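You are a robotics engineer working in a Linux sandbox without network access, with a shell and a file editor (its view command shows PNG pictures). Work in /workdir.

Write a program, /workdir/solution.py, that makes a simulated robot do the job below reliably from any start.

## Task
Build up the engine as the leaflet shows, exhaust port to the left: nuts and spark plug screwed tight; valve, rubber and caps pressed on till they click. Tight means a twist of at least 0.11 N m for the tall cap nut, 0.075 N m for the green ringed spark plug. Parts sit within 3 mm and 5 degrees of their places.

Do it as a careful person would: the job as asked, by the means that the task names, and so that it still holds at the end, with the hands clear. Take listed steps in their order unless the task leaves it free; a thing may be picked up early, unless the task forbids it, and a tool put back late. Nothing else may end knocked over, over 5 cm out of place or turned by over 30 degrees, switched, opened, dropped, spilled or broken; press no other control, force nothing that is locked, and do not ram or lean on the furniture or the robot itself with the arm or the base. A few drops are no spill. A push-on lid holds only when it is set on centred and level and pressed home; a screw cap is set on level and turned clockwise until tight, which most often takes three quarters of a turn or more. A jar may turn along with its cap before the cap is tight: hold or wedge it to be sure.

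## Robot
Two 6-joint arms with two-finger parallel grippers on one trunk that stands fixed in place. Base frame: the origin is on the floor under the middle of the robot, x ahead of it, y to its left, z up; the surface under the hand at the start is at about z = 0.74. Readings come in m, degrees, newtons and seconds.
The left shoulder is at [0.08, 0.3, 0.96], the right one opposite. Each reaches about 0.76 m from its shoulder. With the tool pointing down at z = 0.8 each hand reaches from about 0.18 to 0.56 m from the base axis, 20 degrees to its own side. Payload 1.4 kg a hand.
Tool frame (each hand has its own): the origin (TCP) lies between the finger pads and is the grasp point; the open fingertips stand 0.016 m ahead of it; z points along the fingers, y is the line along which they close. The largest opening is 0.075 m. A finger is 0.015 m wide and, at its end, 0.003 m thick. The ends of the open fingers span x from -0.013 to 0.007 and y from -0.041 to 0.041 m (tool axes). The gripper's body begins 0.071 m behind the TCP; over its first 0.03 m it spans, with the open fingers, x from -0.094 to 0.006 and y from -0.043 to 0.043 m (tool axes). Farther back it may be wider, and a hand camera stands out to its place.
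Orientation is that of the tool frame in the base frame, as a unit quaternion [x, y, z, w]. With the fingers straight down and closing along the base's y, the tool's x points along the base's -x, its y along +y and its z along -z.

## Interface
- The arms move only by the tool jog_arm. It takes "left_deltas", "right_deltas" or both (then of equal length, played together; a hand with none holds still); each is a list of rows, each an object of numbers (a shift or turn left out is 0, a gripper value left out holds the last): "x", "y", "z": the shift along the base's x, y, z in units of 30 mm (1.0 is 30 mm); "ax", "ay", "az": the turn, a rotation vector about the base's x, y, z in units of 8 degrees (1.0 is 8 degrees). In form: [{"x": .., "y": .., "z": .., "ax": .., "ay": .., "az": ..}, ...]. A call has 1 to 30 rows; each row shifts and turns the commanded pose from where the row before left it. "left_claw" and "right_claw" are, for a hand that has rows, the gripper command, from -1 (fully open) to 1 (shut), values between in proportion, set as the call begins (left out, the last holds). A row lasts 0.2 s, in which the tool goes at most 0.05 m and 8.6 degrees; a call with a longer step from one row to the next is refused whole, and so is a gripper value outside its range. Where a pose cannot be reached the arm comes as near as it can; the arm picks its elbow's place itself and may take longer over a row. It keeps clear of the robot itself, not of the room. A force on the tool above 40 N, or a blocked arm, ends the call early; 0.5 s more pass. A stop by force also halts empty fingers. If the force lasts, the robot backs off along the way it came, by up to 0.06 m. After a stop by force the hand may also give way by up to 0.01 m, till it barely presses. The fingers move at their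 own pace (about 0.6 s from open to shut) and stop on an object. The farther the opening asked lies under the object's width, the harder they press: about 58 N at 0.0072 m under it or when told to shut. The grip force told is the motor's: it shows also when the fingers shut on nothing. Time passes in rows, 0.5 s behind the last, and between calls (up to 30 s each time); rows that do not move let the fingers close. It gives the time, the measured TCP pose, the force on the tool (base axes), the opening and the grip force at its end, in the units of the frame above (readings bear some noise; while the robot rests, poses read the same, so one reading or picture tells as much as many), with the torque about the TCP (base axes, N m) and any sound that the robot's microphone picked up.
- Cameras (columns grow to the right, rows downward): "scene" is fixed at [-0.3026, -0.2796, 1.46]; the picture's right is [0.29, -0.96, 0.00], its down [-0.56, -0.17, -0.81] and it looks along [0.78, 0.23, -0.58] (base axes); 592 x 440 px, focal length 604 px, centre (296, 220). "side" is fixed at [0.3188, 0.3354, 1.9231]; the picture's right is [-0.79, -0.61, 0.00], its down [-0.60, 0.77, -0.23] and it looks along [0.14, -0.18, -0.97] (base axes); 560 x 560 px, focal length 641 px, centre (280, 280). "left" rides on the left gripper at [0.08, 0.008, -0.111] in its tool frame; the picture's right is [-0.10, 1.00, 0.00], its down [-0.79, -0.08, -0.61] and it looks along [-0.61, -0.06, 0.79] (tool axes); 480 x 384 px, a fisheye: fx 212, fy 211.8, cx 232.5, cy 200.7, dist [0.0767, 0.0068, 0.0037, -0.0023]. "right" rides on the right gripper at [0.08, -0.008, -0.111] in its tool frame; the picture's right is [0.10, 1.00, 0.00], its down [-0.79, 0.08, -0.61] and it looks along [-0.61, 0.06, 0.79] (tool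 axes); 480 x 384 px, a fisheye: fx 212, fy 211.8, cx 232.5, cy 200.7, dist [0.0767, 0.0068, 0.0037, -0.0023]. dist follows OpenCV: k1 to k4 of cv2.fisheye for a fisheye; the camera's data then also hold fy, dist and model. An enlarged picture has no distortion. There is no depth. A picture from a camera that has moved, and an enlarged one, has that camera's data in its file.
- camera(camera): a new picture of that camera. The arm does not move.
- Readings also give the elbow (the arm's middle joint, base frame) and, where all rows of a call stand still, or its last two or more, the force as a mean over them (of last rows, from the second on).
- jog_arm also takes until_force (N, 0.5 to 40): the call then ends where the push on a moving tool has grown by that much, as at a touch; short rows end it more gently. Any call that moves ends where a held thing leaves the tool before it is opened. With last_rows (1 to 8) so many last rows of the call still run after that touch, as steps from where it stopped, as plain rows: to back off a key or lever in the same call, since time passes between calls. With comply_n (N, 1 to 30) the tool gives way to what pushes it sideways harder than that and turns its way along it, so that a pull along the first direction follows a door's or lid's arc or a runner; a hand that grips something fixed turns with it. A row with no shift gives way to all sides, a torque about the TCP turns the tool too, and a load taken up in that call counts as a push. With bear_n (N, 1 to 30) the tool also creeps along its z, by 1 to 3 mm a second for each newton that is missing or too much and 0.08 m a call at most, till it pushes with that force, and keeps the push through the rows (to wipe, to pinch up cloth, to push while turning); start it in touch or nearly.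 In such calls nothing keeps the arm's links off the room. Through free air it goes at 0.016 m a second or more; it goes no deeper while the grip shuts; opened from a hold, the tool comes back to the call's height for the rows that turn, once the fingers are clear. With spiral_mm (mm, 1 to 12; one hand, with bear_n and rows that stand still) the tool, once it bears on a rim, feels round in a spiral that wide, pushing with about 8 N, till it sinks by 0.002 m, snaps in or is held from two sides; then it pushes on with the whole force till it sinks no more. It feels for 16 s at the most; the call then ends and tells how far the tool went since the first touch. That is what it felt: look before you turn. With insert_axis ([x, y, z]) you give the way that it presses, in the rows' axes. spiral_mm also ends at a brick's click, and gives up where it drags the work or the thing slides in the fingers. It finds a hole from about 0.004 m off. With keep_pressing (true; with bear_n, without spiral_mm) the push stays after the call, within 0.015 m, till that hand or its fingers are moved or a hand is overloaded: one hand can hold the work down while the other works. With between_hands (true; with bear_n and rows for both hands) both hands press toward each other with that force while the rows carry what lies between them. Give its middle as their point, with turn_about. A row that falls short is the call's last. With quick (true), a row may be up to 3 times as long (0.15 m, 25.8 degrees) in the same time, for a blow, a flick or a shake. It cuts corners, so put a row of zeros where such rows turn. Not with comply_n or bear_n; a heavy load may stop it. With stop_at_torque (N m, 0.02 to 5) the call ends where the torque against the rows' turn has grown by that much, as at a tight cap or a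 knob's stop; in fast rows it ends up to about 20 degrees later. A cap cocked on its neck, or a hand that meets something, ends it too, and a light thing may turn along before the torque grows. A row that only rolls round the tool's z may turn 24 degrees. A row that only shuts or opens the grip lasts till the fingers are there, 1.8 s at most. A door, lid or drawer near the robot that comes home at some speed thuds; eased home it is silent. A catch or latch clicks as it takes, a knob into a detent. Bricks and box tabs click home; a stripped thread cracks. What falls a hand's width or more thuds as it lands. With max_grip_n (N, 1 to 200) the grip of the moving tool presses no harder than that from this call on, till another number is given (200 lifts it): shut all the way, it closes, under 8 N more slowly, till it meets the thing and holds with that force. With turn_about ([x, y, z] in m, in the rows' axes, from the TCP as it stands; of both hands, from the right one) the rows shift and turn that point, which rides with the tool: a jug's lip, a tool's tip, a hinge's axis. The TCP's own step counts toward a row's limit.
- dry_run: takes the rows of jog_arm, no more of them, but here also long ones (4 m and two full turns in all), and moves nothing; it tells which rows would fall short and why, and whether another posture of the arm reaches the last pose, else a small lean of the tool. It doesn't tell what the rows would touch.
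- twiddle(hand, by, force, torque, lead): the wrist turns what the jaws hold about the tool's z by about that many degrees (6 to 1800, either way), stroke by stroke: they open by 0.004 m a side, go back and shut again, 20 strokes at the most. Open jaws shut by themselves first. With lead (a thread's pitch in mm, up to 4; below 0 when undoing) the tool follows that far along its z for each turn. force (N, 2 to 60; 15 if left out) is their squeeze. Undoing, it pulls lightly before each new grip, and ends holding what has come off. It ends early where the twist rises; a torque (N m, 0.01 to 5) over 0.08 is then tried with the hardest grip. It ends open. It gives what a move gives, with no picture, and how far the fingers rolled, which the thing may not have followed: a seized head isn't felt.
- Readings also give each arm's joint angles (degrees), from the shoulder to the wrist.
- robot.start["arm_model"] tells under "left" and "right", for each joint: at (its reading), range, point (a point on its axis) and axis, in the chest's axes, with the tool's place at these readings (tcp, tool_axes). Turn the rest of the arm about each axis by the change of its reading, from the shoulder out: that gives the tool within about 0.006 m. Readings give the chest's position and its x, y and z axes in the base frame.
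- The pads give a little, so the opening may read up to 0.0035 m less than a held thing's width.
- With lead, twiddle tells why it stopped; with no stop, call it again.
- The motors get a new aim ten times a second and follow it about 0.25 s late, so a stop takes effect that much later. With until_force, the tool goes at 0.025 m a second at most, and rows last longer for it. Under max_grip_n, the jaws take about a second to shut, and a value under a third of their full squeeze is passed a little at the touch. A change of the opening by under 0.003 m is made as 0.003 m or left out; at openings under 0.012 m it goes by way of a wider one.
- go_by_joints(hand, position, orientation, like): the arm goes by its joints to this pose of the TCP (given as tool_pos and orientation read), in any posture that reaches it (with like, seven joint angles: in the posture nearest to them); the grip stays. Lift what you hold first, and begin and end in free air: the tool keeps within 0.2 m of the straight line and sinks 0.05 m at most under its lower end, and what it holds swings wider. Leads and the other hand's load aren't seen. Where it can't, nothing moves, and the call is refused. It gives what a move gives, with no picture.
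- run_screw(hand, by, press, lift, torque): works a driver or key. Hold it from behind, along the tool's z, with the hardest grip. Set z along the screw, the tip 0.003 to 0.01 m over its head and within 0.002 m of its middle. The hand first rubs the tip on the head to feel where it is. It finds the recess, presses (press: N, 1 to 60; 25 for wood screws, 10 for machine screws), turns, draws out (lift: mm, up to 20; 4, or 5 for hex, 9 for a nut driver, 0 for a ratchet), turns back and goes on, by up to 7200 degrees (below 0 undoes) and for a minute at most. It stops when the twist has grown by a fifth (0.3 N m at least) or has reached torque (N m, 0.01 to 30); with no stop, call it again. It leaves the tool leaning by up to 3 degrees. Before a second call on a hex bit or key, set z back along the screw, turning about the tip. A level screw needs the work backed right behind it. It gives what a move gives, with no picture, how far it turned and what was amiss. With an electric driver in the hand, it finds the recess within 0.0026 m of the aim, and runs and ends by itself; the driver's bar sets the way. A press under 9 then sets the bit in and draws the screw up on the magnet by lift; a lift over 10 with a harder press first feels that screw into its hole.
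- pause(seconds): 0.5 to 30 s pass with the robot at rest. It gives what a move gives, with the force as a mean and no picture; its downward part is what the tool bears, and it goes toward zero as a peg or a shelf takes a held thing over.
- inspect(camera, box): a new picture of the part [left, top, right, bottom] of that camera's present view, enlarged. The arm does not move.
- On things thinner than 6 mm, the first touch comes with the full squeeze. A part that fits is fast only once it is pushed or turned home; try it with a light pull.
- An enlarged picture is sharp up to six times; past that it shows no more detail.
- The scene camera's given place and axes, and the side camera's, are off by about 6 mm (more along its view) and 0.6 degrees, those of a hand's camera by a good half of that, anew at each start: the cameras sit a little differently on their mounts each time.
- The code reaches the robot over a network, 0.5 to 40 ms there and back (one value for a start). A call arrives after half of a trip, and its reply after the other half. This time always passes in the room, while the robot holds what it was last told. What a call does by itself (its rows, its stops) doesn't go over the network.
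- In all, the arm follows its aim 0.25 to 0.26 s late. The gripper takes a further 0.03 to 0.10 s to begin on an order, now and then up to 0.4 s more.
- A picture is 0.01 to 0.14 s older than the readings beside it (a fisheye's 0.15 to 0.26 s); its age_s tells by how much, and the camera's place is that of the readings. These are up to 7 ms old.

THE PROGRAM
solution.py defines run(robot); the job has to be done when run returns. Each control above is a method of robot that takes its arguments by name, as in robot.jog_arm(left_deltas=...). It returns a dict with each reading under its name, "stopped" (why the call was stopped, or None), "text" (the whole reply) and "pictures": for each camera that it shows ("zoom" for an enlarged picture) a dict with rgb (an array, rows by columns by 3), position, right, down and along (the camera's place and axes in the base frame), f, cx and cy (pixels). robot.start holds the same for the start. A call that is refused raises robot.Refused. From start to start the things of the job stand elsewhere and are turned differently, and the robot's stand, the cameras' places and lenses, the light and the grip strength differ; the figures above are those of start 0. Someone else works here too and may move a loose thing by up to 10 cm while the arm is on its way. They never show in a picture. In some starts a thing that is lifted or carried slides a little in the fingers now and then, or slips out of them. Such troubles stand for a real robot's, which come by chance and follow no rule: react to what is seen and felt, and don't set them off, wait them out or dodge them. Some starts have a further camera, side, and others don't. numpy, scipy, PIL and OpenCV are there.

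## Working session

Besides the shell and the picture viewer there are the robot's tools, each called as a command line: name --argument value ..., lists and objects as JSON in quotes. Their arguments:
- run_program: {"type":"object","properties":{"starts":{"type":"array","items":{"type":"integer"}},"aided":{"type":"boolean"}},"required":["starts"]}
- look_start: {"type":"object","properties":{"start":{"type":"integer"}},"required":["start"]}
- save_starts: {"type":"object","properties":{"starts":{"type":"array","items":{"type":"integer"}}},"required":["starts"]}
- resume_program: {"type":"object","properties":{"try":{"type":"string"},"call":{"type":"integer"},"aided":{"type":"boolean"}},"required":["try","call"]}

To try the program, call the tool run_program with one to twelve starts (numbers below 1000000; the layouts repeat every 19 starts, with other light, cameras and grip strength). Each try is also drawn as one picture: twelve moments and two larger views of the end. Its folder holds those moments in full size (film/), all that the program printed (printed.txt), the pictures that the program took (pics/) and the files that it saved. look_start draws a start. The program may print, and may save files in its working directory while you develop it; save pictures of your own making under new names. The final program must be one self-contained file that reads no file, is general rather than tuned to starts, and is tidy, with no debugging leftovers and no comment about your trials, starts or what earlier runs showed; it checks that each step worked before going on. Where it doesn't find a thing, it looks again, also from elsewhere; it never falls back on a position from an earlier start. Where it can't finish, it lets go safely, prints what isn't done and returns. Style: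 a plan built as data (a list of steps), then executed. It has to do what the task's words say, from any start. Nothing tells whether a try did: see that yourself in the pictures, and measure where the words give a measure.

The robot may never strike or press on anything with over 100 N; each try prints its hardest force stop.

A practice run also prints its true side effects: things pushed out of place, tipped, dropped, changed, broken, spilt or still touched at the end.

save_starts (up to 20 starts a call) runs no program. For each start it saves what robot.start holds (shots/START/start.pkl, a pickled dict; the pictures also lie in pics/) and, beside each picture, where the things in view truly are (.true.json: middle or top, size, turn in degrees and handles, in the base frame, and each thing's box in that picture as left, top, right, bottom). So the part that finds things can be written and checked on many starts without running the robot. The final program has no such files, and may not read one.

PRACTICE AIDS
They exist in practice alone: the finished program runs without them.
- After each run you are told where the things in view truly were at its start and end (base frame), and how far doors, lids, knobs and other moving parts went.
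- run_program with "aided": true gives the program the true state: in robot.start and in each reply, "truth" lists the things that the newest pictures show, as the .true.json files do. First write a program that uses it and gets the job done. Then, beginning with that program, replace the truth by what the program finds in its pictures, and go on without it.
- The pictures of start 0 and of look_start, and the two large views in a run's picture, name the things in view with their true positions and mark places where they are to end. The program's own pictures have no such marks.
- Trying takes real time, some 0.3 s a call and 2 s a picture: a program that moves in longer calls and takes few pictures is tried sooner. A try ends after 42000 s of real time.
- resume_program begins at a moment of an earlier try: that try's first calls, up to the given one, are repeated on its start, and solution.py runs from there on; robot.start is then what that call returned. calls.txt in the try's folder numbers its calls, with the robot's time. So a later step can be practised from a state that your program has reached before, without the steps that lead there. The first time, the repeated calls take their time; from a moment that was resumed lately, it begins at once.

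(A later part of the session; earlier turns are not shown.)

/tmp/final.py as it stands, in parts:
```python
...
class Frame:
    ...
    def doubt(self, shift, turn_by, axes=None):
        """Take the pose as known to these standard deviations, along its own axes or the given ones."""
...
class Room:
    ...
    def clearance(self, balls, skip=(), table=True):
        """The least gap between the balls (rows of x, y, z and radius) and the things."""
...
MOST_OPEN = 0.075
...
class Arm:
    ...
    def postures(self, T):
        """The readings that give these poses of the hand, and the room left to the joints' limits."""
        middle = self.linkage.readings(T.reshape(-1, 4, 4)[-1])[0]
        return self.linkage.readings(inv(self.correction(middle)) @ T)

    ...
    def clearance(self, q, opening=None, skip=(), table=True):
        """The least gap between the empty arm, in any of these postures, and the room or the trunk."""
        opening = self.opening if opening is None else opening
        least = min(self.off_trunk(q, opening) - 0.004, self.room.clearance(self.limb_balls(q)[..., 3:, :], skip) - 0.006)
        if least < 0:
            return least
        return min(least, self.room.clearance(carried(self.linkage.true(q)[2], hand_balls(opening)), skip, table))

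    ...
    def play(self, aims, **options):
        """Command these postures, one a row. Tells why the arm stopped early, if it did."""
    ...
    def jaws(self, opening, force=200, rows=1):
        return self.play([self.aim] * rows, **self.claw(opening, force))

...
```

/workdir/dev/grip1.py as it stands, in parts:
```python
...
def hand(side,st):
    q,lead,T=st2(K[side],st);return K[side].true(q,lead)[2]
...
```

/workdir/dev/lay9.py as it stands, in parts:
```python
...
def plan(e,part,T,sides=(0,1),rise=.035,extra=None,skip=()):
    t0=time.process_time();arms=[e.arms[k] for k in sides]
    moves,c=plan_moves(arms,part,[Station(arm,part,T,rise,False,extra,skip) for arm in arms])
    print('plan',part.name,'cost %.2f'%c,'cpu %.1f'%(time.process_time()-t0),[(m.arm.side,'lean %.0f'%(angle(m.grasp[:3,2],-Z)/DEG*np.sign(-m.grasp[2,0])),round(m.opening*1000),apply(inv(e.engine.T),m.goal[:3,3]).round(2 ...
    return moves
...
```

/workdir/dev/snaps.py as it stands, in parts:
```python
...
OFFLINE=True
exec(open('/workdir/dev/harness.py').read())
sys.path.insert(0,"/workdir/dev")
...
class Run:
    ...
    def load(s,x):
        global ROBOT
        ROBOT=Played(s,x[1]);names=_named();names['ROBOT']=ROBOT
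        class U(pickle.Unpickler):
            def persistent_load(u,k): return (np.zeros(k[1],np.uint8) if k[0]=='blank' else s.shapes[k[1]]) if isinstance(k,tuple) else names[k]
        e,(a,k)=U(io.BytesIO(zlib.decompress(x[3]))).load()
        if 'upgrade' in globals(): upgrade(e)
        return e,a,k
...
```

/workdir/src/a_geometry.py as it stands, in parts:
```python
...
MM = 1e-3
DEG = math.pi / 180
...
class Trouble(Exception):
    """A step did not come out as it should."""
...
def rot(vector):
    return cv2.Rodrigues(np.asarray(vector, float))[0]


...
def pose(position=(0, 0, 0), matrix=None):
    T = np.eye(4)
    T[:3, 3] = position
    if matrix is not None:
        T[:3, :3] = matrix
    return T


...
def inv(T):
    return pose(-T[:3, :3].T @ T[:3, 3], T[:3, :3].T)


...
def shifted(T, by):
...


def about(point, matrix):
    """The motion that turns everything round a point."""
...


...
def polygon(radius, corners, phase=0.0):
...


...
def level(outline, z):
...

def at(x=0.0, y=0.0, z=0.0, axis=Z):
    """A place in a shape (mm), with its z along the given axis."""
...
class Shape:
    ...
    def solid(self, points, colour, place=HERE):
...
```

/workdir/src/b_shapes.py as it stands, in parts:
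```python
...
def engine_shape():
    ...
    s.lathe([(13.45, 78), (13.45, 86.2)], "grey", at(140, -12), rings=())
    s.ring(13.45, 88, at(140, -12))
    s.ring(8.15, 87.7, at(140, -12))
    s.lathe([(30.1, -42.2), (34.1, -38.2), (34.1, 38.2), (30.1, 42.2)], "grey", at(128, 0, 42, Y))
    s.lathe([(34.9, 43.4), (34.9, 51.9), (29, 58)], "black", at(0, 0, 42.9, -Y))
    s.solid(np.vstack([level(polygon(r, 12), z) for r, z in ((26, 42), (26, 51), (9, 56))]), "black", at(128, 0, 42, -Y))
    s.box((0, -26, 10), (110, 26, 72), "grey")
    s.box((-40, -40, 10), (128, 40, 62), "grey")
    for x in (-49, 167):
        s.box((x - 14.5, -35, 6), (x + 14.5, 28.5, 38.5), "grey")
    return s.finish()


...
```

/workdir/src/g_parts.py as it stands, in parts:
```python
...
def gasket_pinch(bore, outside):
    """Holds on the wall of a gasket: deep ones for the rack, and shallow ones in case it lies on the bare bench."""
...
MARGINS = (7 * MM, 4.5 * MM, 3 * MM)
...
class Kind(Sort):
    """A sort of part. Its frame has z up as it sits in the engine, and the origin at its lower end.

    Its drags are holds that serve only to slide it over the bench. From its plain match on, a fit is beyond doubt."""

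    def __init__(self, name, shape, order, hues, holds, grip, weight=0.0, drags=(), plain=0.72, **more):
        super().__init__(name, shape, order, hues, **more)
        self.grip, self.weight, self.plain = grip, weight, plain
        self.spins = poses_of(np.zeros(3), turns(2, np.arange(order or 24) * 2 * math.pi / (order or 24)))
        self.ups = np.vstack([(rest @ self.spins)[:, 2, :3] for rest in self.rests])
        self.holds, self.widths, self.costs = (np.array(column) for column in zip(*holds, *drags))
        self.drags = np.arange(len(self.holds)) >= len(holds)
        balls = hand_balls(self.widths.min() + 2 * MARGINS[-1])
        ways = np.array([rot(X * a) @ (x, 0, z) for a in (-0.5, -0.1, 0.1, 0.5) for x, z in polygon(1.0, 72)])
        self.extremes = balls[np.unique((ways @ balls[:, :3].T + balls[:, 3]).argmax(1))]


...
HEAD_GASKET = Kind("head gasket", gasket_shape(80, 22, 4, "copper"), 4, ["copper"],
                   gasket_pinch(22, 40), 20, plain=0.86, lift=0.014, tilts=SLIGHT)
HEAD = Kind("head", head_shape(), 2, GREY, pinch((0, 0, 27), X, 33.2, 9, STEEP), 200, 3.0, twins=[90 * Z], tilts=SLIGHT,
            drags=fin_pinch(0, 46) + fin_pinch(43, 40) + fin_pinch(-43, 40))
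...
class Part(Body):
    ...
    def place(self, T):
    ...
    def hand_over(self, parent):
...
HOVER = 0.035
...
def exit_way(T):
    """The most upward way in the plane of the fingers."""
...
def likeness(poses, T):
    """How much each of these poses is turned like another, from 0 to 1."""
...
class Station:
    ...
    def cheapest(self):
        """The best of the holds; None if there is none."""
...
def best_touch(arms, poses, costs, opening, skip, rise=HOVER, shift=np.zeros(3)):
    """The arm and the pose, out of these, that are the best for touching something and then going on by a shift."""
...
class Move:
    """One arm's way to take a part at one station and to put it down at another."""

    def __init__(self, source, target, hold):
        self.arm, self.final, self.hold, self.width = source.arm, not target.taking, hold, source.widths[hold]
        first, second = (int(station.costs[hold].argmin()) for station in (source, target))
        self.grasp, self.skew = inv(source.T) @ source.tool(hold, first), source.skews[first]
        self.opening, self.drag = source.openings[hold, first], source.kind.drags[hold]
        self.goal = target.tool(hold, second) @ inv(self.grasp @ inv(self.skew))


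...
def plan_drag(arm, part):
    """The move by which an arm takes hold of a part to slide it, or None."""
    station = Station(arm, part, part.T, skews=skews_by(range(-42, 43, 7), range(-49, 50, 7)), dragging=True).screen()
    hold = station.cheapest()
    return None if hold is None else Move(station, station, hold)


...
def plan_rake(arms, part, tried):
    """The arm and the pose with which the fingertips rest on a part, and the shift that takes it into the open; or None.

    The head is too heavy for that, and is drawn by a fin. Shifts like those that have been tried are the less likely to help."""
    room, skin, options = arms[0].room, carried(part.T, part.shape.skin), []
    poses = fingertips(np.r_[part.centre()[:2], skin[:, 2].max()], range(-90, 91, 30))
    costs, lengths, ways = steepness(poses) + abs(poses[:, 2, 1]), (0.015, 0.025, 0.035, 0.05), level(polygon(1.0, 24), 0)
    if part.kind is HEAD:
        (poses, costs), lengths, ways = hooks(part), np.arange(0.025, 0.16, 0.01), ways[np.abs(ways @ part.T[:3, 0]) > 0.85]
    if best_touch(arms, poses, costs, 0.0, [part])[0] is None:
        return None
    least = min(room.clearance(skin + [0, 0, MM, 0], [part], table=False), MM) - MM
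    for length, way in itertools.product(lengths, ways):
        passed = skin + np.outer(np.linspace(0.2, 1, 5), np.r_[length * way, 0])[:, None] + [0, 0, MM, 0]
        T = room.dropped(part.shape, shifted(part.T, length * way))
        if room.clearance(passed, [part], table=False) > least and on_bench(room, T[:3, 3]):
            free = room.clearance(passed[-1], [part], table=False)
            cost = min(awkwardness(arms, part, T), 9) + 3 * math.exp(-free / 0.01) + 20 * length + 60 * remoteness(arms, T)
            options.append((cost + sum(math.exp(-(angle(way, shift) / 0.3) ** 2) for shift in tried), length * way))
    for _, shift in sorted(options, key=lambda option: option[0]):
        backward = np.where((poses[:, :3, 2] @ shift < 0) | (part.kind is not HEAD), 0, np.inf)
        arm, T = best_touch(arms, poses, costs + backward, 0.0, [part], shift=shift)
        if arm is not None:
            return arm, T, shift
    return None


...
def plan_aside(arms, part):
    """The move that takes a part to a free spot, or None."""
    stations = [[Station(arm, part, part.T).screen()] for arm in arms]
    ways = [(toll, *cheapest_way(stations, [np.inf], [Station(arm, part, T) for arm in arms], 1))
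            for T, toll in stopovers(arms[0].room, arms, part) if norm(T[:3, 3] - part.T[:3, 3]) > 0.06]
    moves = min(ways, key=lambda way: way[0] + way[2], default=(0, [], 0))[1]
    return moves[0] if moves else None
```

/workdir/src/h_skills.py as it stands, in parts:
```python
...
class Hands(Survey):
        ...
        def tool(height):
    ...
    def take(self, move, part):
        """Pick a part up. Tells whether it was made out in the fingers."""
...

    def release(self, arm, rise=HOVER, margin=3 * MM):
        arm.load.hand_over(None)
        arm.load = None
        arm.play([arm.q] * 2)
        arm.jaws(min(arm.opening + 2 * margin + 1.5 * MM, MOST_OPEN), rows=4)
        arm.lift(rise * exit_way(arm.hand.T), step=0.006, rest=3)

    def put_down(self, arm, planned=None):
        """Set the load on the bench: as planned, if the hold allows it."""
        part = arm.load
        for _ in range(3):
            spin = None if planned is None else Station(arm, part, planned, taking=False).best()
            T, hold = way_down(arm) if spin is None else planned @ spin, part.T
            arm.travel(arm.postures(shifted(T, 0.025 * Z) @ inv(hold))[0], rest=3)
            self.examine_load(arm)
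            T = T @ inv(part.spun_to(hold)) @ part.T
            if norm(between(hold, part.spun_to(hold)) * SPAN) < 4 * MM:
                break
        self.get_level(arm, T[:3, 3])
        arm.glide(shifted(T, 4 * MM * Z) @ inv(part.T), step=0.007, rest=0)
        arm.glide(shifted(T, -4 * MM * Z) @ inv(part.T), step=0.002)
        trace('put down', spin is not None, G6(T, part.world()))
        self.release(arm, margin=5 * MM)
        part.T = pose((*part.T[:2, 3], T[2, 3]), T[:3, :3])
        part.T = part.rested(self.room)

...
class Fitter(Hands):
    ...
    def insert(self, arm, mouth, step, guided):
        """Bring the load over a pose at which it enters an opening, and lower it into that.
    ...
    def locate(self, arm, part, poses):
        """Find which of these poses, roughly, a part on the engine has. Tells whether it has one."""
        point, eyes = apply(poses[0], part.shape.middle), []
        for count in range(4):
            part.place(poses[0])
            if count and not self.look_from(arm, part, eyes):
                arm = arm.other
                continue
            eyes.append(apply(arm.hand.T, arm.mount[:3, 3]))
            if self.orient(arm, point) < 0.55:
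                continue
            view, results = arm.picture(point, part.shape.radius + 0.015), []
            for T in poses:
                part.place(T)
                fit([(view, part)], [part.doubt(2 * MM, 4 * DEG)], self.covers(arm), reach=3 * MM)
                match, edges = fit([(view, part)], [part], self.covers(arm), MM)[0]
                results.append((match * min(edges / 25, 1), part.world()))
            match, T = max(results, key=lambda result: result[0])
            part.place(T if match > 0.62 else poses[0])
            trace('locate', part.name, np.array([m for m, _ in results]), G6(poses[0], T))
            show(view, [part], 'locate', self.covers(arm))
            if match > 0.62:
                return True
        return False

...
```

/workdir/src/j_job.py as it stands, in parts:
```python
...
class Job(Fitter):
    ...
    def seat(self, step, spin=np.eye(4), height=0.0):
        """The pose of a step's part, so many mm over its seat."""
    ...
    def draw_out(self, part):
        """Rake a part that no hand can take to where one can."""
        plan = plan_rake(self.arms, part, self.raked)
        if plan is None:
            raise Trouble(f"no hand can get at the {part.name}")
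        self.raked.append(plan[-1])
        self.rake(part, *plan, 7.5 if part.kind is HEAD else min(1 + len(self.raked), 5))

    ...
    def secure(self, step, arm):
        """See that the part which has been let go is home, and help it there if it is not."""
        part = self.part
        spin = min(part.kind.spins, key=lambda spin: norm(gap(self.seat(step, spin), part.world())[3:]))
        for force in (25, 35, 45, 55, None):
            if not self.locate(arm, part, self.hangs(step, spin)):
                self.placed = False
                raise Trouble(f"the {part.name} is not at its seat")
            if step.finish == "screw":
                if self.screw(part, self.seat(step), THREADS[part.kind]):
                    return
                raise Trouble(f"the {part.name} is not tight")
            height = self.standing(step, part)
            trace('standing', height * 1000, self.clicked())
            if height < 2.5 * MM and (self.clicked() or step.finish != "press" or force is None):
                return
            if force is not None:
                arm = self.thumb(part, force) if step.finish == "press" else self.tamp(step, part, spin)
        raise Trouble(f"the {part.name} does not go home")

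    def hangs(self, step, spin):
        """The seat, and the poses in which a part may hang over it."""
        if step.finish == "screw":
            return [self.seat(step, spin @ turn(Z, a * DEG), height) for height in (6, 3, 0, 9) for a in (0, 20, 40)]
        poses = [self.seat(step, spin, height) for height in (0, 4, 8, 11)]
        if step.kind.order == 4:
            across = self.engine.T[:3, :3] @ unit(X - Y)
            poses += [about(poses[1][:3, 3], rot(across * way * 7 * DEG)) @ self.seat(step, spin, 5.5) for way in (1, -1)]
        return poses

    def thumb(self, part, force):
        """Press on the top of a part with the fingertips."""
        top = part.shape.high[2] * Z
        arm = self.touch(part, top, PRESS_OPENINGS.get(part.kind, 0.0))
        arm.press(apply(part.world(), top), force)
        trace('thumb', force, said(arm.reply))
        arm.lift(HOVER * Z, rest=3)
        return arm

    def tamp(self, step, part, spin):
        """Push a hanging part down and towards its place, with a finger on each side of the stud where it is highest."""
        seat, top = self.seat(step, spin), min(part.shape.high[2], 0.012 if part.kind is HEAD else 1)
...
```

```bash
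cd /workdir; cat src/gr_finder.py src/gs_survey.py
```

```text
# ---------------------------------------------------------------- telling things by their colour and outline

# Redness, yellowness and brightness, each less that of the bench.
HUES = [("bench", 0, 0, -0.15), ("grey", -0.2, -0.15, 0), ("grey", -0.05, 0, -1.5), ("wood", 0.03, 0.21, 0.1),
        ("wood", -0.02, 0.09, 0.65), ("yellow", 0.03, 0.5, 0), ("copper", 0.29, 0.33, 0), ("copper", 0.15, 0.15, 0.7),
        ("green", -0.6, 0.1, 0), ("red", 0.35, -0.08, -0.1), ("scarlet", 0.85, 0.1, -0.1)]
HUE_SCALE = np.array([9, 9, 1.3], np.float32)


def fill(canvas, pixels):
    outline = cv2.convexHull(np.round(np.clip(pixels, -2e4, 2e4) * 8).astype(np.int32))
    cv2.fillConvexPoly(canvas, outline, 1, shift=3)


def bench_tint(views, cells):
    """The commonest colour that these views show at points of the bench."""
    samples = np.vstack([view.tints(cells, view.covers) for view in views])
    samples = samples[thinned(len(samples), 1500)]
    alike = np.linalg.norm(samples[:, None, :2] - samples[:, :2], axis=2) < 0.06
    warm = samples[:, :2].sum(1) > np.quantile(samples[:, :2].sum(1), 0.1) + 0.15
    return np.median(samples[alike[np.argmax(alike.sum(1) * (0.3 + warm))]], axis=0)


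def hue_shares(rgb, bench):
    """For each named colour: how surely, out of 255, each pixel has it."""
    colour, named = tint(rgb) - np.float32(bench), collections.defaultdict(float)
    apart = np.array([np.sum(((colour - np.float32(hue[1:])) * HUE_SCALE) ** 2, -1) for hue in HUES])
    shares = np.exp(apart.min(0) - apart)
    for hue, share in zip(HUES, shares / shares.sum(0)):
        named[hue[0]] += share
    return {name: np.uint8(255 * share + 0.5) for name, share in named.items()}


class Chart:
    """A view at half size, sorted by colour, with masks for what is accounted for."""

    def __init__(self, view, room):
        self.view = view
        self.shares = hue_shares(cv2.resize(view.soft, None, fx=0.5, fy=0.5, interpolation=cv2.INTER_AREA), view.arm.bench)
        self.masks = collections.defaultdict(self.blank)
        self.paint(self.masks["bench"], apply(room.engine.T, level(list(itertools.product(*zip(*BENCH))), 0)))
        for *centre, radius in view.limbs:
            self.paint(self.masks["blind"], centre + radius * 1.3 * np.vstack([np.eye(3), -np.eye(3)]))
        for body in view.covers + [room.trunk] + room.bodies:
            self.add(body)

    def blank(self):
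        return np.zeros(self.shares["bench"].shape, np.uint8)

    def pixels(self, points):
        return (self.view.project(points) - 0.5) / 2

    def paint(self, canvas, points):
        """Fill the outline of the convex solid with these corners, as far as it is ahead of the camera."""
        camera = self.view.frame.world()
        depth = (points - camera[:3, 3]) @ camera[:3, 2] - 0.01
        near, far = points[depth <= 0], points[depth > 0]
        share = depth[depth > 0, None] / (depth[depth > 0, None] - depth[depth <= 0])
        if len(far):
            cuts = far[:, None] + share[..., None] * (near - far[:, None])
            fill(canvas, self.pixels(np.vstack([far, cuts.reshape(-1, 3)])))

    def add(self, body):
        T = body.world()
        for corners, colour in zip(body.shape.hulls, body.shape.colours):
            self.paint(self.masks[colour if colour in ("wood", "red") else "blind"], apply(T, corners))

    def evidence(self, hues):
        """Up to 0.5 where a thing of these colours shows, down to -0.5 where it does not."""
        wide, narrow = ({name: change(self.masks[name], np.ones((5, 5), np.uint8)) for name in ("wood", "red", "blind")}
                        for change in (cv2.dilate, cv2.erode))
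        share = sum(self.shares[hue] / 255 * (1 - wide.get(hue, 0)) for hue in hues)
        if hues is GREY:
            share = share + self.shares["bench"] / 510 * (narrow["wood"] | narrow["red"])
        return np.where(wide["blind"] | (1 - self.masks["bench"]), -0.04, share - 0.5).astype(np.float32)

    def shows(self, points):
        """The share of the points that are in plain sight."""
        inside = self.view.inside(self.view.project(points))
        columns, rows = np.round(self.pixels(points[inside])).astype(int).T
        return np.sum(self.masks["blind"][rows, columns] == 0) / len(points)


class Finder:
    """Finds things in a set of views, and adds them to the room. The sought sort is also tried in odd poses."""

    def __init__(self, room, views, sought=None):
        self.room, self.sought, self.charts = room, sought, [Chart(view, room) for view in views]
        self.hands = list(dict.fromkeys(view.frame.parent for view in views))

    def add(self, body):
        self.room.bodies.append(body)
        for chart in self.charts:
            chart.add(body)

    def best_charts(self, point, radius, most=3):
        """The charts, one for each place of the camera, that show a ball best."""
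        ring, worths = point + level(np.vstack([polygon(0.75 * radius, 8), [0, 0]]), 0), {}
        for chart in self.charts:
            share, view = chart.shows(ring), chart.view
            worth = share ** 3 / max(view.pixel_size(point), radius / 100) * unit(view.eye() - point)[2]
            if share > 0.3 and worth > worths.get(view.frame.parent, (0,))[0]:
                worths[view.frame.parent] = worth, chart
        ranked = sorted(worths.values(), key=lambda item: -item[0])
        return [chart for worth, chart in ranked[:most] if worth > 0.2 * ranked[0][0]]

    def spots(self, sort, most):
        """Where there are patches of a sort's colour that could be a thing of that sort."""
        size, found = np.sort(sort.shape.high - sort.shape.low), []
        for chart in self.charts:
            patches = cv2.morphologyEx((chart.found > 0.1).astype(np.uint8), cv2.MORPH_OPEN, np.ones((2, 2), np.uint8))
            _, _, stats, middles = cv2.connectedComponentsWithStats(patches)
            for area, pixel in zip(stats[1:, 4], middles[1:] * 2 + 0.5):
                point = chart.view.on_level(pixel, TABLE + size[0] / 2)
                point = chart.view.on_level(pixel, self.room.floor(point[None])[0] + size[0] * 0.7)
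                share = area * (2 * chart.view.pixel_size(point)) ** 2 / (size[1] * size[2])
                if 0.08 < share < 4 and area > 8:
                    found.append((min(share, 0.5, 1 / share) / chart.view.pixel_size(point) ** 0.3, point))
        spots, points, worth = [], np.array([point for _, point in found]), np.array([worth for worth, _ in found])
        while len(spots) < most and worth.any():
            near = np.linalg.norm(points[:, None] - points, axis=2) < 0.004 + 0.4 * sort.shape.radius
            group = near[np.argmax(near @ worth * (worth > 0))] * worth
            spots.append(group @ points / group.sum())
            worth[group > 0] = 0
        return spots

    def weigh(self, charts, shape, poses, slack):
        """Shift each pose to where the shape's upper faces best cover its colour. Gives the areas and poses."""
        centre = np.mean([apply(T, shape.middle) for T in poses], 0)
        centre[2] = min(centre[2], TABLE + 0.045)
        cell = max(shape.radius / 16, 0.7 * MM)
        half, reach, patches, results = 26, math.ceil(slack / cell), [], []
        steps = np.arange(-half - reach, half + reach + 1) * cell
        grid = centre + np.stack(np.broadcast_arrays(steps, steps[:, None], 0.0), -1)
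        for chart in charts:
            patch = cv2.remap(chart.found, chart.pixels(grid).astype(np.float32), None, cv2.INTER_LINEAR, borderValue=-0.04)
            patches.append(patch * np.float32(unit(chart.view.eye() - centre)[2] * cell ** 2 / len(charts)))
        ends = np.cumsum([len(hull) for hull in shape.hulls])[:-1]
        for T in poses:
            corners, total = apply(T, shape.corners), 0
            upper = np.split(shape.distance(shape.corners + T[2, :3] * MM) > 0.3 * MM, ends)
            for chart, patch in zip(charts, patches):
                eye = chart.view.eye()
                flat = eye + (corners - eye) * (centre[2] - eye[2]) / np.minimum(corners[:, 2:] - eye[2], -0.02)
                whole, tops = np.zeros((2, 2 * half + 1, 2 * half + 1), np.uint8)
                for pixels, top in zip(np.split((flat - centre)[:, :2] / cell + half, ends), upper):
                    fill(whole, pixels)
                    if top.any():
                        fill(tops, pixels[top])
                total = total + cv2.matchTemplate(patch, np.float32(0.25 * whole + 0.75 * tops), cv2.TM_CCORR)
            area, shift = best_shift(total, cell)
            results.append((area, shifted(T, [*shift, 0])))
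        return sorted(results, key=lambda result: -result[0])

    def candidates(self, charts, sort, spot):
        """The likeliest poses near a spot, each with the area that it accounts for and whether it lies flat."""
        shape, step = sort.shape, (5 if sort.shape.radius > 0.05 else 10) * DEG

        def placed(rests, point, sink=0.0):
            poses = [shifted(T, point * [1, 1, 0]) for rest in rests for T in sort.turned(rest, step)]
            return [shifted(self.room.dropped(shape, T), (sort.lift - sink) * Z) for T in poses]

        def best(poses, slack):
            first = self.weigh(charts, shape, poses, slack)
            other = [item for item in first if angle(first[0][1][:3, 0] + 2 * first[0][1][:3, 2],
                                                     item[1][:3, 0] + 2 * item[1][:3, 2]) > 50 * DEG]
            return first[:1] + other[:1]

        found = []
        for rest in sort.rests:
            middle = spot
            for slack in (0.008 + 0.6 * shape.radius, 0.3 * shape.radius)[:1 + (shape.radius > 0.1)]:
                middle = apply(best(placed([rest], middle), slack)[0][1], shape.middle)
            for sink in {0.0, sort.lift}:
                found += [(area, T, True) for area, T in best(placed([rest], middle, sink), 0.2 * shape.radius)]
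        middle = apply(max(found, key=lambda item: item[0])[1], shape.middle)
        floors = self.room.floor(middle + level(polygon(shape.radius, 12), 0))
        if sort.slants and floors.max() > TABLE:
            found += [(area, T, False) for area, T in best(placed(sort.slants, middle), 0.3 * shape.radius)]
        if floors.max() > TABLE + 0.02:
            steep = [T for T in sort.rests + sort.slants if T[2, 2] > 0.7]
            for sink in (0.012, 0.027):
                found += [(area, T, False) for area, T in best(placed(steep, spot, sink), 0.6 * shape.radius)]
        return found

    def tumbled(self, charts, sort, spot):
        """The likeliest poses near a spot of a part that may lie at any angle."""
        shape, big = sort.shape, sort.shape.radius > 0.04
        spins = range(0, 360 // sort.order, 15) if sort.order else [0]
        rests = [tipped(shape, tilt, spin) for tilt in sort.tilts for spin in spins]
        poses = [shifted(turn(Z, yaw * DEG) @ rest, spot * [1, 1, 0]) for rest in rests for yaw in range(0, 360, 15)]
        poses = [shifted(self.room.dropped(shape, T), rise * Z) for T in poses for rise in ((0, 0.007) if big else (0,))]
        kept = []
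        for _, T in self.weigh(charts, shape, poses, 0.6 * shape.radius):
            if len(kept) < 24 and (big or all(norm(T[:3, 2] - other[:3, 2]) > 0.25 for other in kept)):
                kept.append(T)
        return kept

    def refine(self, charts, body, flat, sway):
        """Fit a body's edges, with the cameras' places in doubt by a sway. Gives the share that was found, and their number."""
        views = [chart.view for chart in charts]
        hands, pairs = [view.frame.parent for view in views], [(view, body) for view in views]
        before, covers = [hand.T for hand in hands], self.room.bodies + [self.room.trunk]
        slack, tilt = 0.003 + 0.04 * body.shape.radius, (0.7 if flat else 8) * DEG
        body.doubt((slack, slack, 0.0003 if flat else 0.004), (tilt, tilt, 6 * DEG), np.eye(3))
        free = [body] + [hand.doubt(sway, 1e-4) for hand in hands]
        fit(pairs, free, covers, max(slack, 3 * sway), 200)
        results = np.array(fit(pairs, free, covers, MM, 200))
        for hand, T in zip(hands, before):
            hand.T = T
        return results[:, 0] @ results[:, 1] / max(results[:, 1].sum(), 1), results[:, 1].mean()

    def clashes(self, body, others):
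        inside = apply(body.T, (body.shape.skin[:, :3] + body.shape.middle) / 2)
        return any(np.mean(other.shape.distance(apply(inv(other.world()), inside)) < 0) > 0.05 for other in others)

    def judge(self, sort, least, spot, hint=None):
        """The best thing of a sort near a spot or at a hinted pose; None if its merit is under the least."""
        charts, shape = self.best_charts(spot, sort.shape.radius), sort.shape
        if not charts:
            return None
        full = 0.35 * np.prod(np.sort(shape.high - shape.low)[1:])

        def tried(T, flat, sway=0.6 * MM):
            body = Part(sort, T)
            match, count = self.refine(charts, body, flat, sway)
            area = self.weigh(charts, shape, [body.T], 1e-6)[0][0] / full
            body.flat, body.sway = flat, sway
            body.merit = 0.5 + (match - 0.5) * min(count / 50, 1) + 0.2 * np.clip(area, 0, 1.5) + 0.03 * flat - 0.04 * (sway > MM)
            body.support = (match - 0.4) * count ** 0.5 + 3 * area + 0.3 * flat
            trace('  cand', sort.name, apply(inv(self.room.engine.T), body.centre()) * 1000, angle(body.T[:3, 2], Z) / DEG, flat, area, match, count, body.merit, body.support)
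            return body

        found = self.candidates(charts, sort, spot) if hint is None else [(1.0, hint, True)]
        most = max(area for area, _, _ in found)
        bodies = [tried(T, flat) for area, T, flat in found if area > 0.25 * most > 0]
        if sort is self.sought and max((body.merit for body in bodies), default=1) < 0.95:
            bodies += [tried(T, flat, 2 * MM) for area, T, flat in found if area > 0.25 * most]
            if hint is None and most > 0.15 * full and max(body.merit for body in bodies) < 0.95:
                middle = apply(max(found, key=lambda item: item[0])[1], shape.middle)
                bodies += [tried(T, False, 2 * MM) for T in self.tumbled(charts, sort, middle)]
        solid = [body for body in self.room.bodies if body.name != "block"]
        bodies = [body for body in bodies if body.merit > least and not self.clashes(body, solid)]
        if bodies:
            best = max(bodies, key=lambda body: body.merit)
            twins = [best.T @ twin for twin in sort.twins]
            twins = [T for T in twins if not best.flat or any(abs(T[2, 2] - rest[2, 2]) < 0.1 for rest in sort.rests)]
            return max([best] + [tried(T, best.flat, best.sway) for T in twins], key=lambda body: body.support)
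        return None

    def find(self, wanted, hints=(), spots=None, least=0.74):
        """Look for things of sorts that share their colours; the list names a sort once for each thing.

        Hints are pairs of a sort and a pose at which it is likely to be. With spots, it looks only there."""
        wanted, found = list(wanted), []
        for chart in self.charts:
            chart.found = chart.evidence(wanted[0].hues)
        results = [self.judge(sort, least, apply(T, sort.shape.middle), T) for sort, T in hints if sort in wanted]
        results += [self.judge(sort, least, spot) for sort in dict.fromkeys(wanted)
                    for spot in spots or self.spots(sort, 2 + 2 * len(wanted))]
        for body in sorted(filter(None, results), key=lambda body: -body.merit):
            if body.kind in wanted and not self.clashes(body, found):
                wanted.remove(body.kind)
                found.append(body)
                self.add(body)
        return found

    def align(self, bodies):
        """Make the places of the camera agree with each other on the big things."""
        engine = self.room.engine
        pairs = [(chart.view, body) for body in [engine] + bodies
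                 for chart in self.best_charts(body.centre(), 0.7 * body.shape.radius, len(self.hands))]
        free = [hand.doubt(1.5 * MM, 0.25 * DEG) for hand in self.hands]
        for body in bodies:
            body.T = pose((*body.T[:2, 3], TABLE), rot(Z * heading(body.T[:3, 0])))
            free.append(body.doubt((0.003, 0.003, 1e-5), (1e-5, 1e-5, 0.02)))
        fit(pairs, free, self.room.bodies, 4 * MM, 250)


# ---------------------------------------------------------------- finding the things on the bench

FIXTURES = [BLOCK, BOARD, RACK, LEAFLET]
BIG_THINGS = [[BLOCK, BOARD], [BASE_GASKET], [HEAD_GASKET], [RACK], [BARREL, HEAD], [LEAFLET]]
SMALL_THINGS = [[OIL_CAP, WASHER], [PLUG_CAP], [VALVE, RUBBER, PLUG], [NUT, DOWEL]]


class Survey(Eyes):
    """Looking over the bench."""

    def __init__(self, robot):
        super().__init__(robot)
        self.eyes = []

    def things(self, *sorts):
        return [body for body in self.room.bodies if getattr(body, "kind", None) in sorts]

    def loose(self, kind):
        return [part for part in self.things(kind) if not part.fitted]

    def nearest_arm(self, point):
        return min(self.arms, key=lambda arm: norm(arm.linkage.foot - point))

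    def bench_cells(self):
        grid = np.array(list(itertools.product(np.arange(-0.54, 0.53, 0.025), np.arange(-0.25, 0.33, 0.025))))
        cells = apply(self.engine.T, level(grid, 0.01))
        return cells[(cells[:, 0] > 0.18) & (self.engine.shape.distance(level(grid, 0.014)) > 0.003)]

    def scan(self, cells, times, far=(0.33, 0.45)):
        """Pictures that show each of these points from so many sides. The camera shuns the places of earlier scans."""
        wanted, tries, sides, earlier = np.full(len(cells), times), np.zeros(len(cells)), [], self.eyes
        apart = np.linalg.norm(cells[:, None] - cells, axis=2)

        def want(eyes):
            return sum(6 * np.exp(-np.sum((eyes - eye) ** 2, 1) / 0.12 ** 2) for eye in earlier)

        for _ in range(6 * times):
            worth = wanted * (tries < times)
            if worth.sum() < max(len(cells) / 30, 1):
                return
            chosen = np.argmax((apart < 0.2) @ worth * (worth > 0))
            target = cells[chosen]
            tries[apart[chosen] < 0.09] += 1
            arm = self.nearest_arm(target)
            arm.other.park()
            covers = self.covers(arm) + [self.room.trunk]
            if not arm.face(target, far, (45, 90), want, lambda eye: unhidden(eye, target[None], covers)[0]):
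                continue
            views = [arm.picture(target, 0.3)]
            earlier.append(views[0].eye())
            way = earlier[-1] - cells
            local = apply(inv(views[0].frame.world()), cells)
            todo = (wanted > 0) & (np.linalg.norm(way, axis=1) < 0.55) & (unit(way)[:, 2] > 0.6)
            todo &= np.all(np.abs(local[:, :2]) < local[:, 2:] * [1.3, 1.0], axis=1)
            for side in sides:
                todo &= np.sum(side * unit(way), 1) < math.cos(15 * DEG)
            todo[todo] = unhidden(earlier[-1], cells[todo], covers + views[0].covers)
            todo &= past_balls(earlier[-1], cells, views[0].limbs)
            sides.append(np.zeros_like(cells))
            while todo.any() and len(views) < 9:
                gain = (apart < 0.1) @ (todo * 1.0) * todo
                if gain.max() < 6 and len(views) > 1:
                    break
                views.append(arm.picture(cells[todo & (apart[gain.argmax()] < 0.1)].mean(0), 0.11))
                shown = todo & views[-1].inside(views[-1].project(cells), 25)
                wanted[shown] -= 1
                sides[-1][shown] = unit(way[shown])
                todo[shown], todo[gain.argmax()] = False, False
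            yield from views

    def close_views(self, part, count):
        """A wide and a close picture of a part from each of so many sides; one of them shows an end of it."""
        point, radius, axis, ways = part.centre(), part.shape.radius, part.world()[:3, 2], []
        ring = point + level(np.vstack([polygon(0.7 * radius, 6), [0, 0]]), 0)

        def want(eyes):
            way = unit(eyes - point)
            return sum((5 * np.exp(-np.sum((way - old) ** 2, 1) / 0.35 ** 2) for old in ways), 3 * np.maximum(0.6 - abs(way @ axis), 0))

        for _ in range(count):
            for share, arm in itertools.product((0.8, 0.4), sorted(self.arms, key=lambda one: norm(one.linkage.foot - point))):
                covers = [body for body in self.room.bodies if body.shape.distance(apply(inv(body.world()), point[None]))[0] > 0
                          and body is not part] + [self.room.trunk]
                arm.other.park()
                if arm.face(point, (0.17 + radius, 0.3 + radius), (40, 90), want, lambda eye: unhidden(eye, ring, covers).mean() > share):
                    yield from (arm.picture(point, 0.2), arm.picture(point, radius + 0.025))
                    ways.append(unit(apply(arm.hand.T, arm.mount[:3, 3]) - point))
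                    break

    def hints(self):
        """Where things are likely to be, going by those that have been found."""
        hints = []
        for board in self.things(BOARD):
            hints += [(WASHER, board.T @ pose((x * MM, y * MM, 0.015))) for x, y in WASHER_RIBS]
            hints += [(NUT, board.T @ pose((x * MM, y * MM, 0.008))) for x, y in PEGS[:4]]
        for gasket in self.loose(BASE_GASKET) + self.loose(HEAD_GASKET):
            hints += [(RACK, pose((*gasket.T[:2, 3], TABLE), rot(Z * (heading(gasket.T[:3, 0]) + k * math.pi / 2))) @ pose(0.06 * X))
                      for k in range(4)]
        return hints

    def finder(self, views, sought):
        for arm in self.arms:
            if arm.bench is None and any(view.arm is arm for view in views):
                arm.bench = bench_tint([view for view in views if view.arm is arm], self.bench_cells())
        return Finder(self.room, views, sought)

    def survey(self, cells, far=(0.33, 0.45), sought=None):
        """Look over these points of the bench for all the things that are not yet known."""
        views = list(self.scan(cells, 2, far))
        self.room.bodies = [body for body in self.room.bodies if body.name != "unknown"]
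        finder = self.finder(views, sought)
        for groups in (BIG_THINGS, SMALL_THINGS):
            for group in groups:
                wanted = [sort for sort in group for _ in range(sort.count - len(self.things(sort)))]
                if wanted:
                    finder.find(wanted, self.hints())
            if groups is BIG_THINGS:
                finder.align(self.things(*FIXTURES))

    def port_votes(self, view, barrel):
        """How strongly a picture speaks for or against the exhaust port's being on each side of the barrel.

        Grey speaks for it only where that cannot be the colour of something behind."""
        bare, others = Body("barrel", BARE_BARREL, barrel.T), [body for body in self.room.bodies if body is not barrel]
        covers, votes = view.covers + others + [bare], []
        fit([(view, bare)], [bare.doubt(2 * MM, 0.5 * DEG)], covers, reach=4 * MM)
        for T in bare.T @ QUARTER_TURNS:
            points, normals = apply(T, PORT_WALL), unit((PORT_WALL - PORT_HEIGHT * Z) * [0, 1, 1]) @ T[:3, :3].T
            points = points[(np.sum(normals * unit(view.eye() - points), 1) > 0.5) & view.inside(view.project(points))]
            points = points[unhidden(view.eye(), points, covers)]
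            colour, ground = view.tints(points, []) - view.arm.bench, view.on_level(view.project(points), TABLE + 2 * MM)
            grey, bright = np.clip([-2 - 10 * colour[:, :2].sum(1), (colour[:, 2] + 0.4) / 0.3], -1, 1)
            plain = unhidden(view.eye(), ground, others) & on_bench(self.room, ground)
            votes.append(np.minimum(grey, np.where(unhidden(view.eye(), ground, [bare]), plain, bright)).sum() / 40)
        return np.array(votes)

    def find_port(self, barrel, views):
        """Turn the barrel by quarter turns till its exhaust port is where pictures show it, and note if that is sure."""
        votes = np.zeros(4)
        for view in itertools.islice(itertools.chain(views, self.close_views(barrel, 6)), 1, None, 2):
            votes += self.port_votes(view, barrel)
            barrel.sure = np.diff(np.sort(votes))[-1] > 1
            trace('port', votes)
            if barrel.sure:
                break
        barrel.T = barrel.T @ QUARTER_TURNS[votes.argmax()]

    def look_at(self, part):
        """Find a loose part anew from close by, however it lies. Gives None if it is not there.

        A faint find holds only if pictures from further sides bear it out."""
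        further, last = self.close_views(part, 7), None
        views = list(itertools.islice(further, 4))
        if not views:
            return part
        self.room.bodies.remove(part)
        while views:
            finder, hint = self.finder(views, part.kind), (last or part).rested(self.room)
            finder.align([body for body in self.things(*FIXTURES) if norm(body.centre() - part.centre()) < 0.25])
            found = next(iter(finder.find([part.kind], [(part.kind, hint)], [part.centre()], 0.52)), None)
            for view in views[1::2]: show(view, [found] if found else [], 'look at')
            trace('look at', part.name, found and (gap(part.T, found.T) * np.repeat([1000, 1 / DEG], 3), round(float(found.merit), 2)))
            if found is None:
                break
            again = last and norm(found.centre() - last.centre()) < 4 * MM and angle(found.T[:3, 2], last.T[:3, 2]) < 10 * DEG
            if found.merit > (0.64 if again else 0.8):
                found.T = found.rested(self.room, 4 * DEG)
                if part.kind is BARREL:
                    self.find_port(found, views)
                return found
            views, last = list(itertools.islice(further, 4)), found
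            self.room.bodies.remove(found)
        return None

    def search(self, kind, last):
        """Look for a part round the place where it was last known to be, and then all over the bench."""
        cells = self.bench_cells()
        nearby = [] if last is None else [(cells[np.linalg.norm((cells - last)[:, :2], axis=1) < 0.15], (0.26, 0.38))]
        for area, far in nearby + [(cells, (0.33, 0.45)), (cells, (0.26, 0.36))]:
            self.survey(area, far, kind)
            for part in self.loose(kind):
                part = self.look_at(part)
                if part is not None:
                    return part
        raise Trouble(f"no {kind.name} is to be found")
```

```bash
cd /workdir; cat > /tmp/e1.py <<'EOF'
import sys;sys.path.insert(0,'/workdir/dev');from sub import *
sub('src/b_shapes.py','''    for x in (-49, 167):
''','''    for x, z, way in itertools.product((48.5, 85), (22, 51), (Y, -Y)):
        s.solid(np.vstack([level(polygon(5.2, 6), out) for out in (38, 46.5)]), "grey", at(x, 0, z, way))
    for x in (-49, 167):
''')
# gasket: least match, perches
sub('src/g_parts.py','''    Its drags are holds that serve only to slide it over the bench. From its plain match on, a fit is beyond doubt."""

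    def __init__(self, name, shape, order, hues, holds, grip, weight=0.0, drags=(), plain=0.72, **more):
        super().__init__(name, shape, order, hues, **more)
        self.grip, self.weight, self.plain = grip, weight, plain
''','''    Its drags are holds that serve only to slide it over the bench. From its plain match on, a fit is beyond doubt;
    up to its faint match, it may be no more than the edges of its seat."""

    def __init__(self, name, shape, order, hues, holds, grip, weight=0.0, drags=(), plain=0.72, faint=0.62, **more):
        super().__init__(name, shape, order, hues, **more)
        self.grip, self.weight, self.plain, self.faint = grip, weight, plain, faint
''')
sub('src/g_parts.py','''gasket_pinch(22, 40), 20, plain=0.86, lift''','''gasket_pinch(22, 40), 20, plain=0.86, faint=0.86, lift''')
sub('src/h_skills.py','''part.place(T if match > 0.62 else poses[0])''','''part.place(T if match > part.kind.faint else poses[0])''')
sub('src/h_skills.py','''            if match > 0.62:
                return True''','''            if match > part.kind.faint:
                return True''')
sub('src/j_job.py','''            poses += [about(poses[1][:3, 3], rot(across * way * 7 * DEG)) @ self.seat(step, spin, 5.5) for way in (1, -1)]
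        return poses
''','''            poses += [about(poses[1][:3, 3], rot(across * way * 7 * DEG)) @ self.seat(step, spin, 5.5) for way in (1, -1)]
            perch = self.seat(step, spin, step.gates[0])
            poses += [perch] + [perch @ T @ about(0.029 * X, rot(-Y * tilt * DEG)) @ pose(-tilt / 5 * MM * X) @ inv(T)
                                for T in QUARTER_TURNS for tilt in (12, 22)]
        return poses

    def lift_off(self, step, part):
        """Take back a part that has come to lie on the tips of the studs."""
        moves = self.moves(step, part)[0]
        if moves:
            self.take(moves[0], part)
            self.placed = False
        raise Trouble(f"the {part.name} has caught on the studs")
''')
sub('src/j_job.py','''            if force is not None:
                arm = self.thumb''','''            if step.kind.order == 4 and height > (step.gates[0] - 3) * MM:
                self.lift_off(step, part)
            if force is not None:
                arm = self.thumb''')
# release as wide as there is room
sub('src/h_skills.py','''    def release(self, arm, rise=HOVER, margin=3 * MM):
        arm.load.hand_over(None)
        arm.load = None
        arm.play([arm.q] * 2)
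        arm.jaws(min(arm.opening + 2 * margin + 1.5 * MM, MOST_OPEN), rows=4)
''','''    def release(self, arm, rise=HOVER, least=3 * MM):
        """Let the load go and rise from it. The fingers open by the least margin, or wider if there is room."""
        part, arm.load = arm.load, None
        part.hand_over(None)
        arm.play([arm.q] * 2)
        path = arm.postures(np.array([shifted(arm.hand.T, share * rise * exit_way(arm.hand.T)) for share in (0, 0.5)]))[0]
        free = [margin for margin in MARGINS if arm.clearance(path, arm.opening + 2 * margin, [part], table=False) > 3 * MM]
        arm.jaws(min(arm.opening + 2 * max([least] + free) + 1.5 * MM, MOST_OPEN), rows=4)
''')
sub('src/h_skills.py','''self.release(arm, margin=5 * MM)''','''self.release(arm, least=5 * MM)''')
# aside: any way down
sub('src/g_parts.py','''    moves = min(ways, key=lambda way: way[0] + way[2], default=(0, [], 0))[1]
    return moves[0] if moves else None
''','''    moves = min(ways, key=lambda way: way[0] + way[2], default=(0, [], 0))[1]
    if moves:
        return moves[0]
    station = min((row[0] for row in stations if row[0].cheapest() is not None), key=lambda one: one.costs.min(), default=None)
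    return station and Move(station, None, station.cheapest())
''')
sub('src/g_parts.py','''    """One arm's way to take a part at one station and to put it down at another."""

    def __init__(self, source, target, hold):
        self.arm, self.final, self.hold, self.width = source.arm, not target.taking, hold, source.widths[hold]
        first, second = (int(station.costs[hold].argmin()) for station in (source, target))
        self.grasp, self.skew = inv(source.T) @ source.tool(hold, first), source.skews[first]
        self.opening, self.drag = source.openings[hold, first], source.kind.drags[hold]
        self.goal = target.tool(hold, second) @ inv(self.grasp @ inv(self.skew))
''','''    """One arm's way to take a part at one station, and to put it down at another if that is given."""

    def __init__(self, source, target, hold):
        spin = int(source.costs[hold].argmin())
        self.arm, self.hold, self.width, self.opening = source.arm, hold, source.widths[hold], source.openings[hold, spin]
        self.grasp, self.skew = inv(source.T) @ source.tool(hold, spin), source.skews[spin]
        self.drag, self.final, self.goal = source.kind.drags[hold], target and not target.taking, None
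        if target:
            self.goal = target.tool(hold, int(target.costs[hold].argmin())) @ inv(self.grasp @ inv(self.skew))
''')
sub('src/g_parts.py','''Move(station, station, hold)''','''Move(station, None, hold)''')
# rake: shun tried poses
sub('src/g_parts.py','''    The head is too heavy for that, and is drawn by a fin. Shifts like those that have been tried are the less likely to help."""''',
'''    The head is too heavy for that, and is drawn by a fin. Poses and shifts like those that have been tried are
    the less likely to help."""''')
sub('src/g_parts.py','''    if best_touch(arms, poses, costs, 0.0, [part])[0] is None:
        return None
''','''    costs += sum(likeness(poses, T) for _, T, _ in tried) * (part.kind is not HEAD)
    if best_touch(arms, poses, costs, 0.0, [part])[0] is None:
        return None
''')
sub('src/g_parts.py','''/ 0.3) ** 2) for shift in tried)''','''/ 0.3) ** 2) for _, _, shift in tried)''')
sub('src/j_job.py','''self.raked.append(plan[-1])''','''self.raked.append(plan)''')
EOF
python3 /tmp/e1.py; grep -n "def at(" -A12 src/a_geometry.py; grep -n "def describe" -A10 dev/harness.py; ls runs | tail -14; ls runs/081_start101/pics 2>/dev/null | wc -l; cat dev/snaps.py; cat dev/x3.py dev/main.py
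```

```text
132:def at(x=0.0, y=0.0, z=0.0, axis=Z):
133-    """A place in a shape (mm), with its z along the given axis."""
134-    return pose((x, y, z), swing(Z, np.asarray(axis, float)))
135-
136-
137-HERE = at()
138-
139-
140-class Shape:
141-    """A rigid thing, drawn in mm: its sharp edges, its round flanks and convex solids with colours."""
142-
143-    def __init__(self, spacing):
144-        self.spacing = spacing
11:def describe(e,moves): return [(m.arm.side,'hold %d lean %.0f'%(m.hold,angle(m.grasp[:3,2],-Z)/DEG*np.sign(-m.grasp[2,0])),'skew %.0f'%(norm(rotvec(m.skew[:3,:3]))/DEG),round(m.opening*1000),apply(inv(e.engine.T),m.goal[:3,3]).round(2).tolist(),round(m.goal[2,2],1).item()) for m in moves]
12-def record(tag,arm,path):
13-    with open('moves.pkl','ab') as f: pickle.dump((tag,arm.side,path[-4:],arm.q,arm.aim,arm.linkage.weight(arm.q),arm.load.name if arm.load else None,np.r_[arm.reply[arm.side+'_ft_force'],arm.reply[arm.side+'_ft_torque']]),f)
14-class Counted:
15-    def __init__(s,robot): s.robot=robot;s.start=robot.start;s.Refused=robot.Refused;s.n=0;s.last=robot.start;s.log=[]
16-    def __getattr__(s,k):
17-        f=getattr(s.robot,k)
18-        def call(**a):
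19-            s.n+=1;r=f(**a)
20-            if 't' in r: s.last=r
21-            with open('replies.pkl','ab') as o: pickle.dump((s.n,k,{**r,'pictures':{c:{**P,'rgb':None} for c,P in r.get('pictures',{}).items()}}),o)
079_start87
080_start98
081_start100
081_start101
081_start106
081_start109
081_start110
081_start112
081_start117
081_start121
081_start122
081_start95
081_start96
081_start99
1796
"""offline access to snapshots: for s in Snaps(run).of('line_up'): e,a,k=s.load(); e.line_up(*a,**k)"""
import glob,pickle,io,zlib,sys,os
for _f in sorted(glob.glob('/workdir/src/[a-z]*_*.py')): exec(compile(open(_f).read(),_f,'exec'))
OFFLINE=True
exec(open('/workdir/dev/harness.py').read())
sys.path.insert(0,"/workdir/dev")
SHOWN=[]
def show(view,bodies,name='',covers=()):
    im=(255*(view.rgb[...,::-1]/255.)**(1/1.3)).astype(np.uint8).copy()
    for k,b in enumerate(bodies):
        n,p,a=visible(view,b,covers,300,border=0)
        for u,v in view.project(apply(b.world(),p)): cv2.circle(im,(int(round(u*4)),int(round(v*4))),3,[(0,255,0),(255,255,0),(255,0,255),(0,255,255)][k%4],-1,cv2.LINE_AA,2)
    cv2.putText(im,f'{ROBOT.n} {name}',(4,14),0,.5,(0,255,255),1);SHOWN.append(im)
def sheet(cols=4,scale=.8,ims=None):
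    ims=[cv2.resize(i,(int(480*scale),)*2,interpolation=cv2.INTER_AREA) for i in (SHOWN if ims is None else ims)];ims+=[ims[0]*0]*(-len(ims)%cols)
    cv2.imwrite('/tmp/a.png',np.vstack([np.hstack(ims[k:k+cols]) for k in range(0,len(ims),cols)]))
def record(*a): pass
def checkpoint(*a): pass
def _all(path):
    out=[]
    with open(path,'rb') as f:
        while 1:
            try: out.append(pickle.load(f))
            except EOFError: return out
class Played:
    class Refused(Exception): pass
    def __init__(s,run,n): s.run,s.n=run,n
    def __getattr__(s,k):
        def call(**a):
            s.n+=1;kind,r=s.run.replies[s.n]
            if kind!=k: raise StopIteration(f'{s.n}: {kind} was called, not {k}')
            r=dict(r)
            if k=='inspect': r['pictures']={'zoom':{**r['pictures']['zoom'],'rgb':s.run.picture(s.n)}}
            return r
        return call
class Run:
    def __init__(s,name):
        s.dir=sorted(glob.glob(f'/workdir/runs/{name}' if '_' in str(name) else f'/workdir/runs/{name}_*'))[0];s.name=os.path.basename(s.dir)
        s.replies={n:(k,r) for n,k,r in _all(s.dir+'/replies.pkl')};s.snaps=_all(s.dir+'/snaps.pkl');s.shapes=[]
        for d in _all(s.dir+'/shapes.pkl'): o=Shape.__new__(Shape);o.__dict__.update(d);s.shapes.append(o)
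    def picture(s,n):
        if not hasattr(s,'files'):
            f=sorted(glob.glob(s.dir+'/pics/*_zoom.png'),key=lambda f:int(os.path.basename(f).split('_')[0]));ns=[k for k in sorted(s.replies) if s.replies[k][0]=='inspect']
            s.files=dict(zip(ns[::-1],f[::-1]))
        return cv2.imread(s.files[n])[...,::-1].copy()
    def of(s,*tags): return [x for x in s.snaps if x[0] in tags]
    def at(s,n,tag=None): return [x for x in s.snaps if x[1]<n and tag in (None,x[0])][-1]
    def load(s,x):
        global ROBOT
        ROBOT=Played(s,x[1]);names=_named();names['ROBOT']=ROBOT
        class U(pickle.Unpickler):
            def persistent_load(u,k): return (np.zeros(k[1],np.uint8) if k[0]=='blank' else s.shapes[k[1]]) if isinstance(k,tuple) else names[k]
        e,(a,k)=U(io.BytesIO(zlib.decompress(x[3]))).load()
        if 'upgrade' in globals(): upgrade(e)
        return e,a,k
    def redo(s,x):
        e,a,k=s.load(x);return e,a,getattr(e,x[0])(*a,**k)
def upgrade(e):
    for a in getattr(e,'arms',[]):
        if not hasattr(a,'home'): a.home=np.r_[math.copysign(45*DEG,a.linkage.foot[1]),FOLDED[1:]]
_named0=_named
def _named():
    g=_named0();g.setdefault('PORT',None);return g
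def upgrade(e):
    for b in e.room.bodies:
        if isinstance(b,Part) and not hasattr(b,'sure'): b.sure=True
    e.strokes=[]
LAST=9
def upgrade(e):
    pass
def script(robot,e):
    global STATE
    QUIET.update(['cand','found','mount'])
    if e is None:
        e=STATE=Job(robot);assert e.prepare()
        print('found',[(b.name,(apply(inv(e.engine.T),b.centre())*1000).round().tolist(),round(angle(b.T[:3,2],Z)/DEG),round(float(b.merit),2)) for b in e.room.bodies[1:]])
    failed=[];crashes=0;e.done=max(e.done,FIRST)
    while e.done<min(len(PLAN),LAST):
        try: e.work(PLAN[:LAST])
        except Exception:
            traceback.print_exc(file=sys.stdout);crashes+=1;checkpoint(e,'crash')
            if crashes<3: continue
        if e.done<min(len(PLAN),LAST):
            kind=PLAN[e.done].kind;failed.append((e.done,kind.name));print('FAILED',failed)
            if kind in (BARREL,HEAD,PLUG) or len(failed)>2: break
            e.done+=1+(kind is VALVE)
    e.persist('standing clear',e.stand_clear,4)
    print('END',e.done,failed)
FIRST=0;LAST=99
ATTEMPTS=6
```

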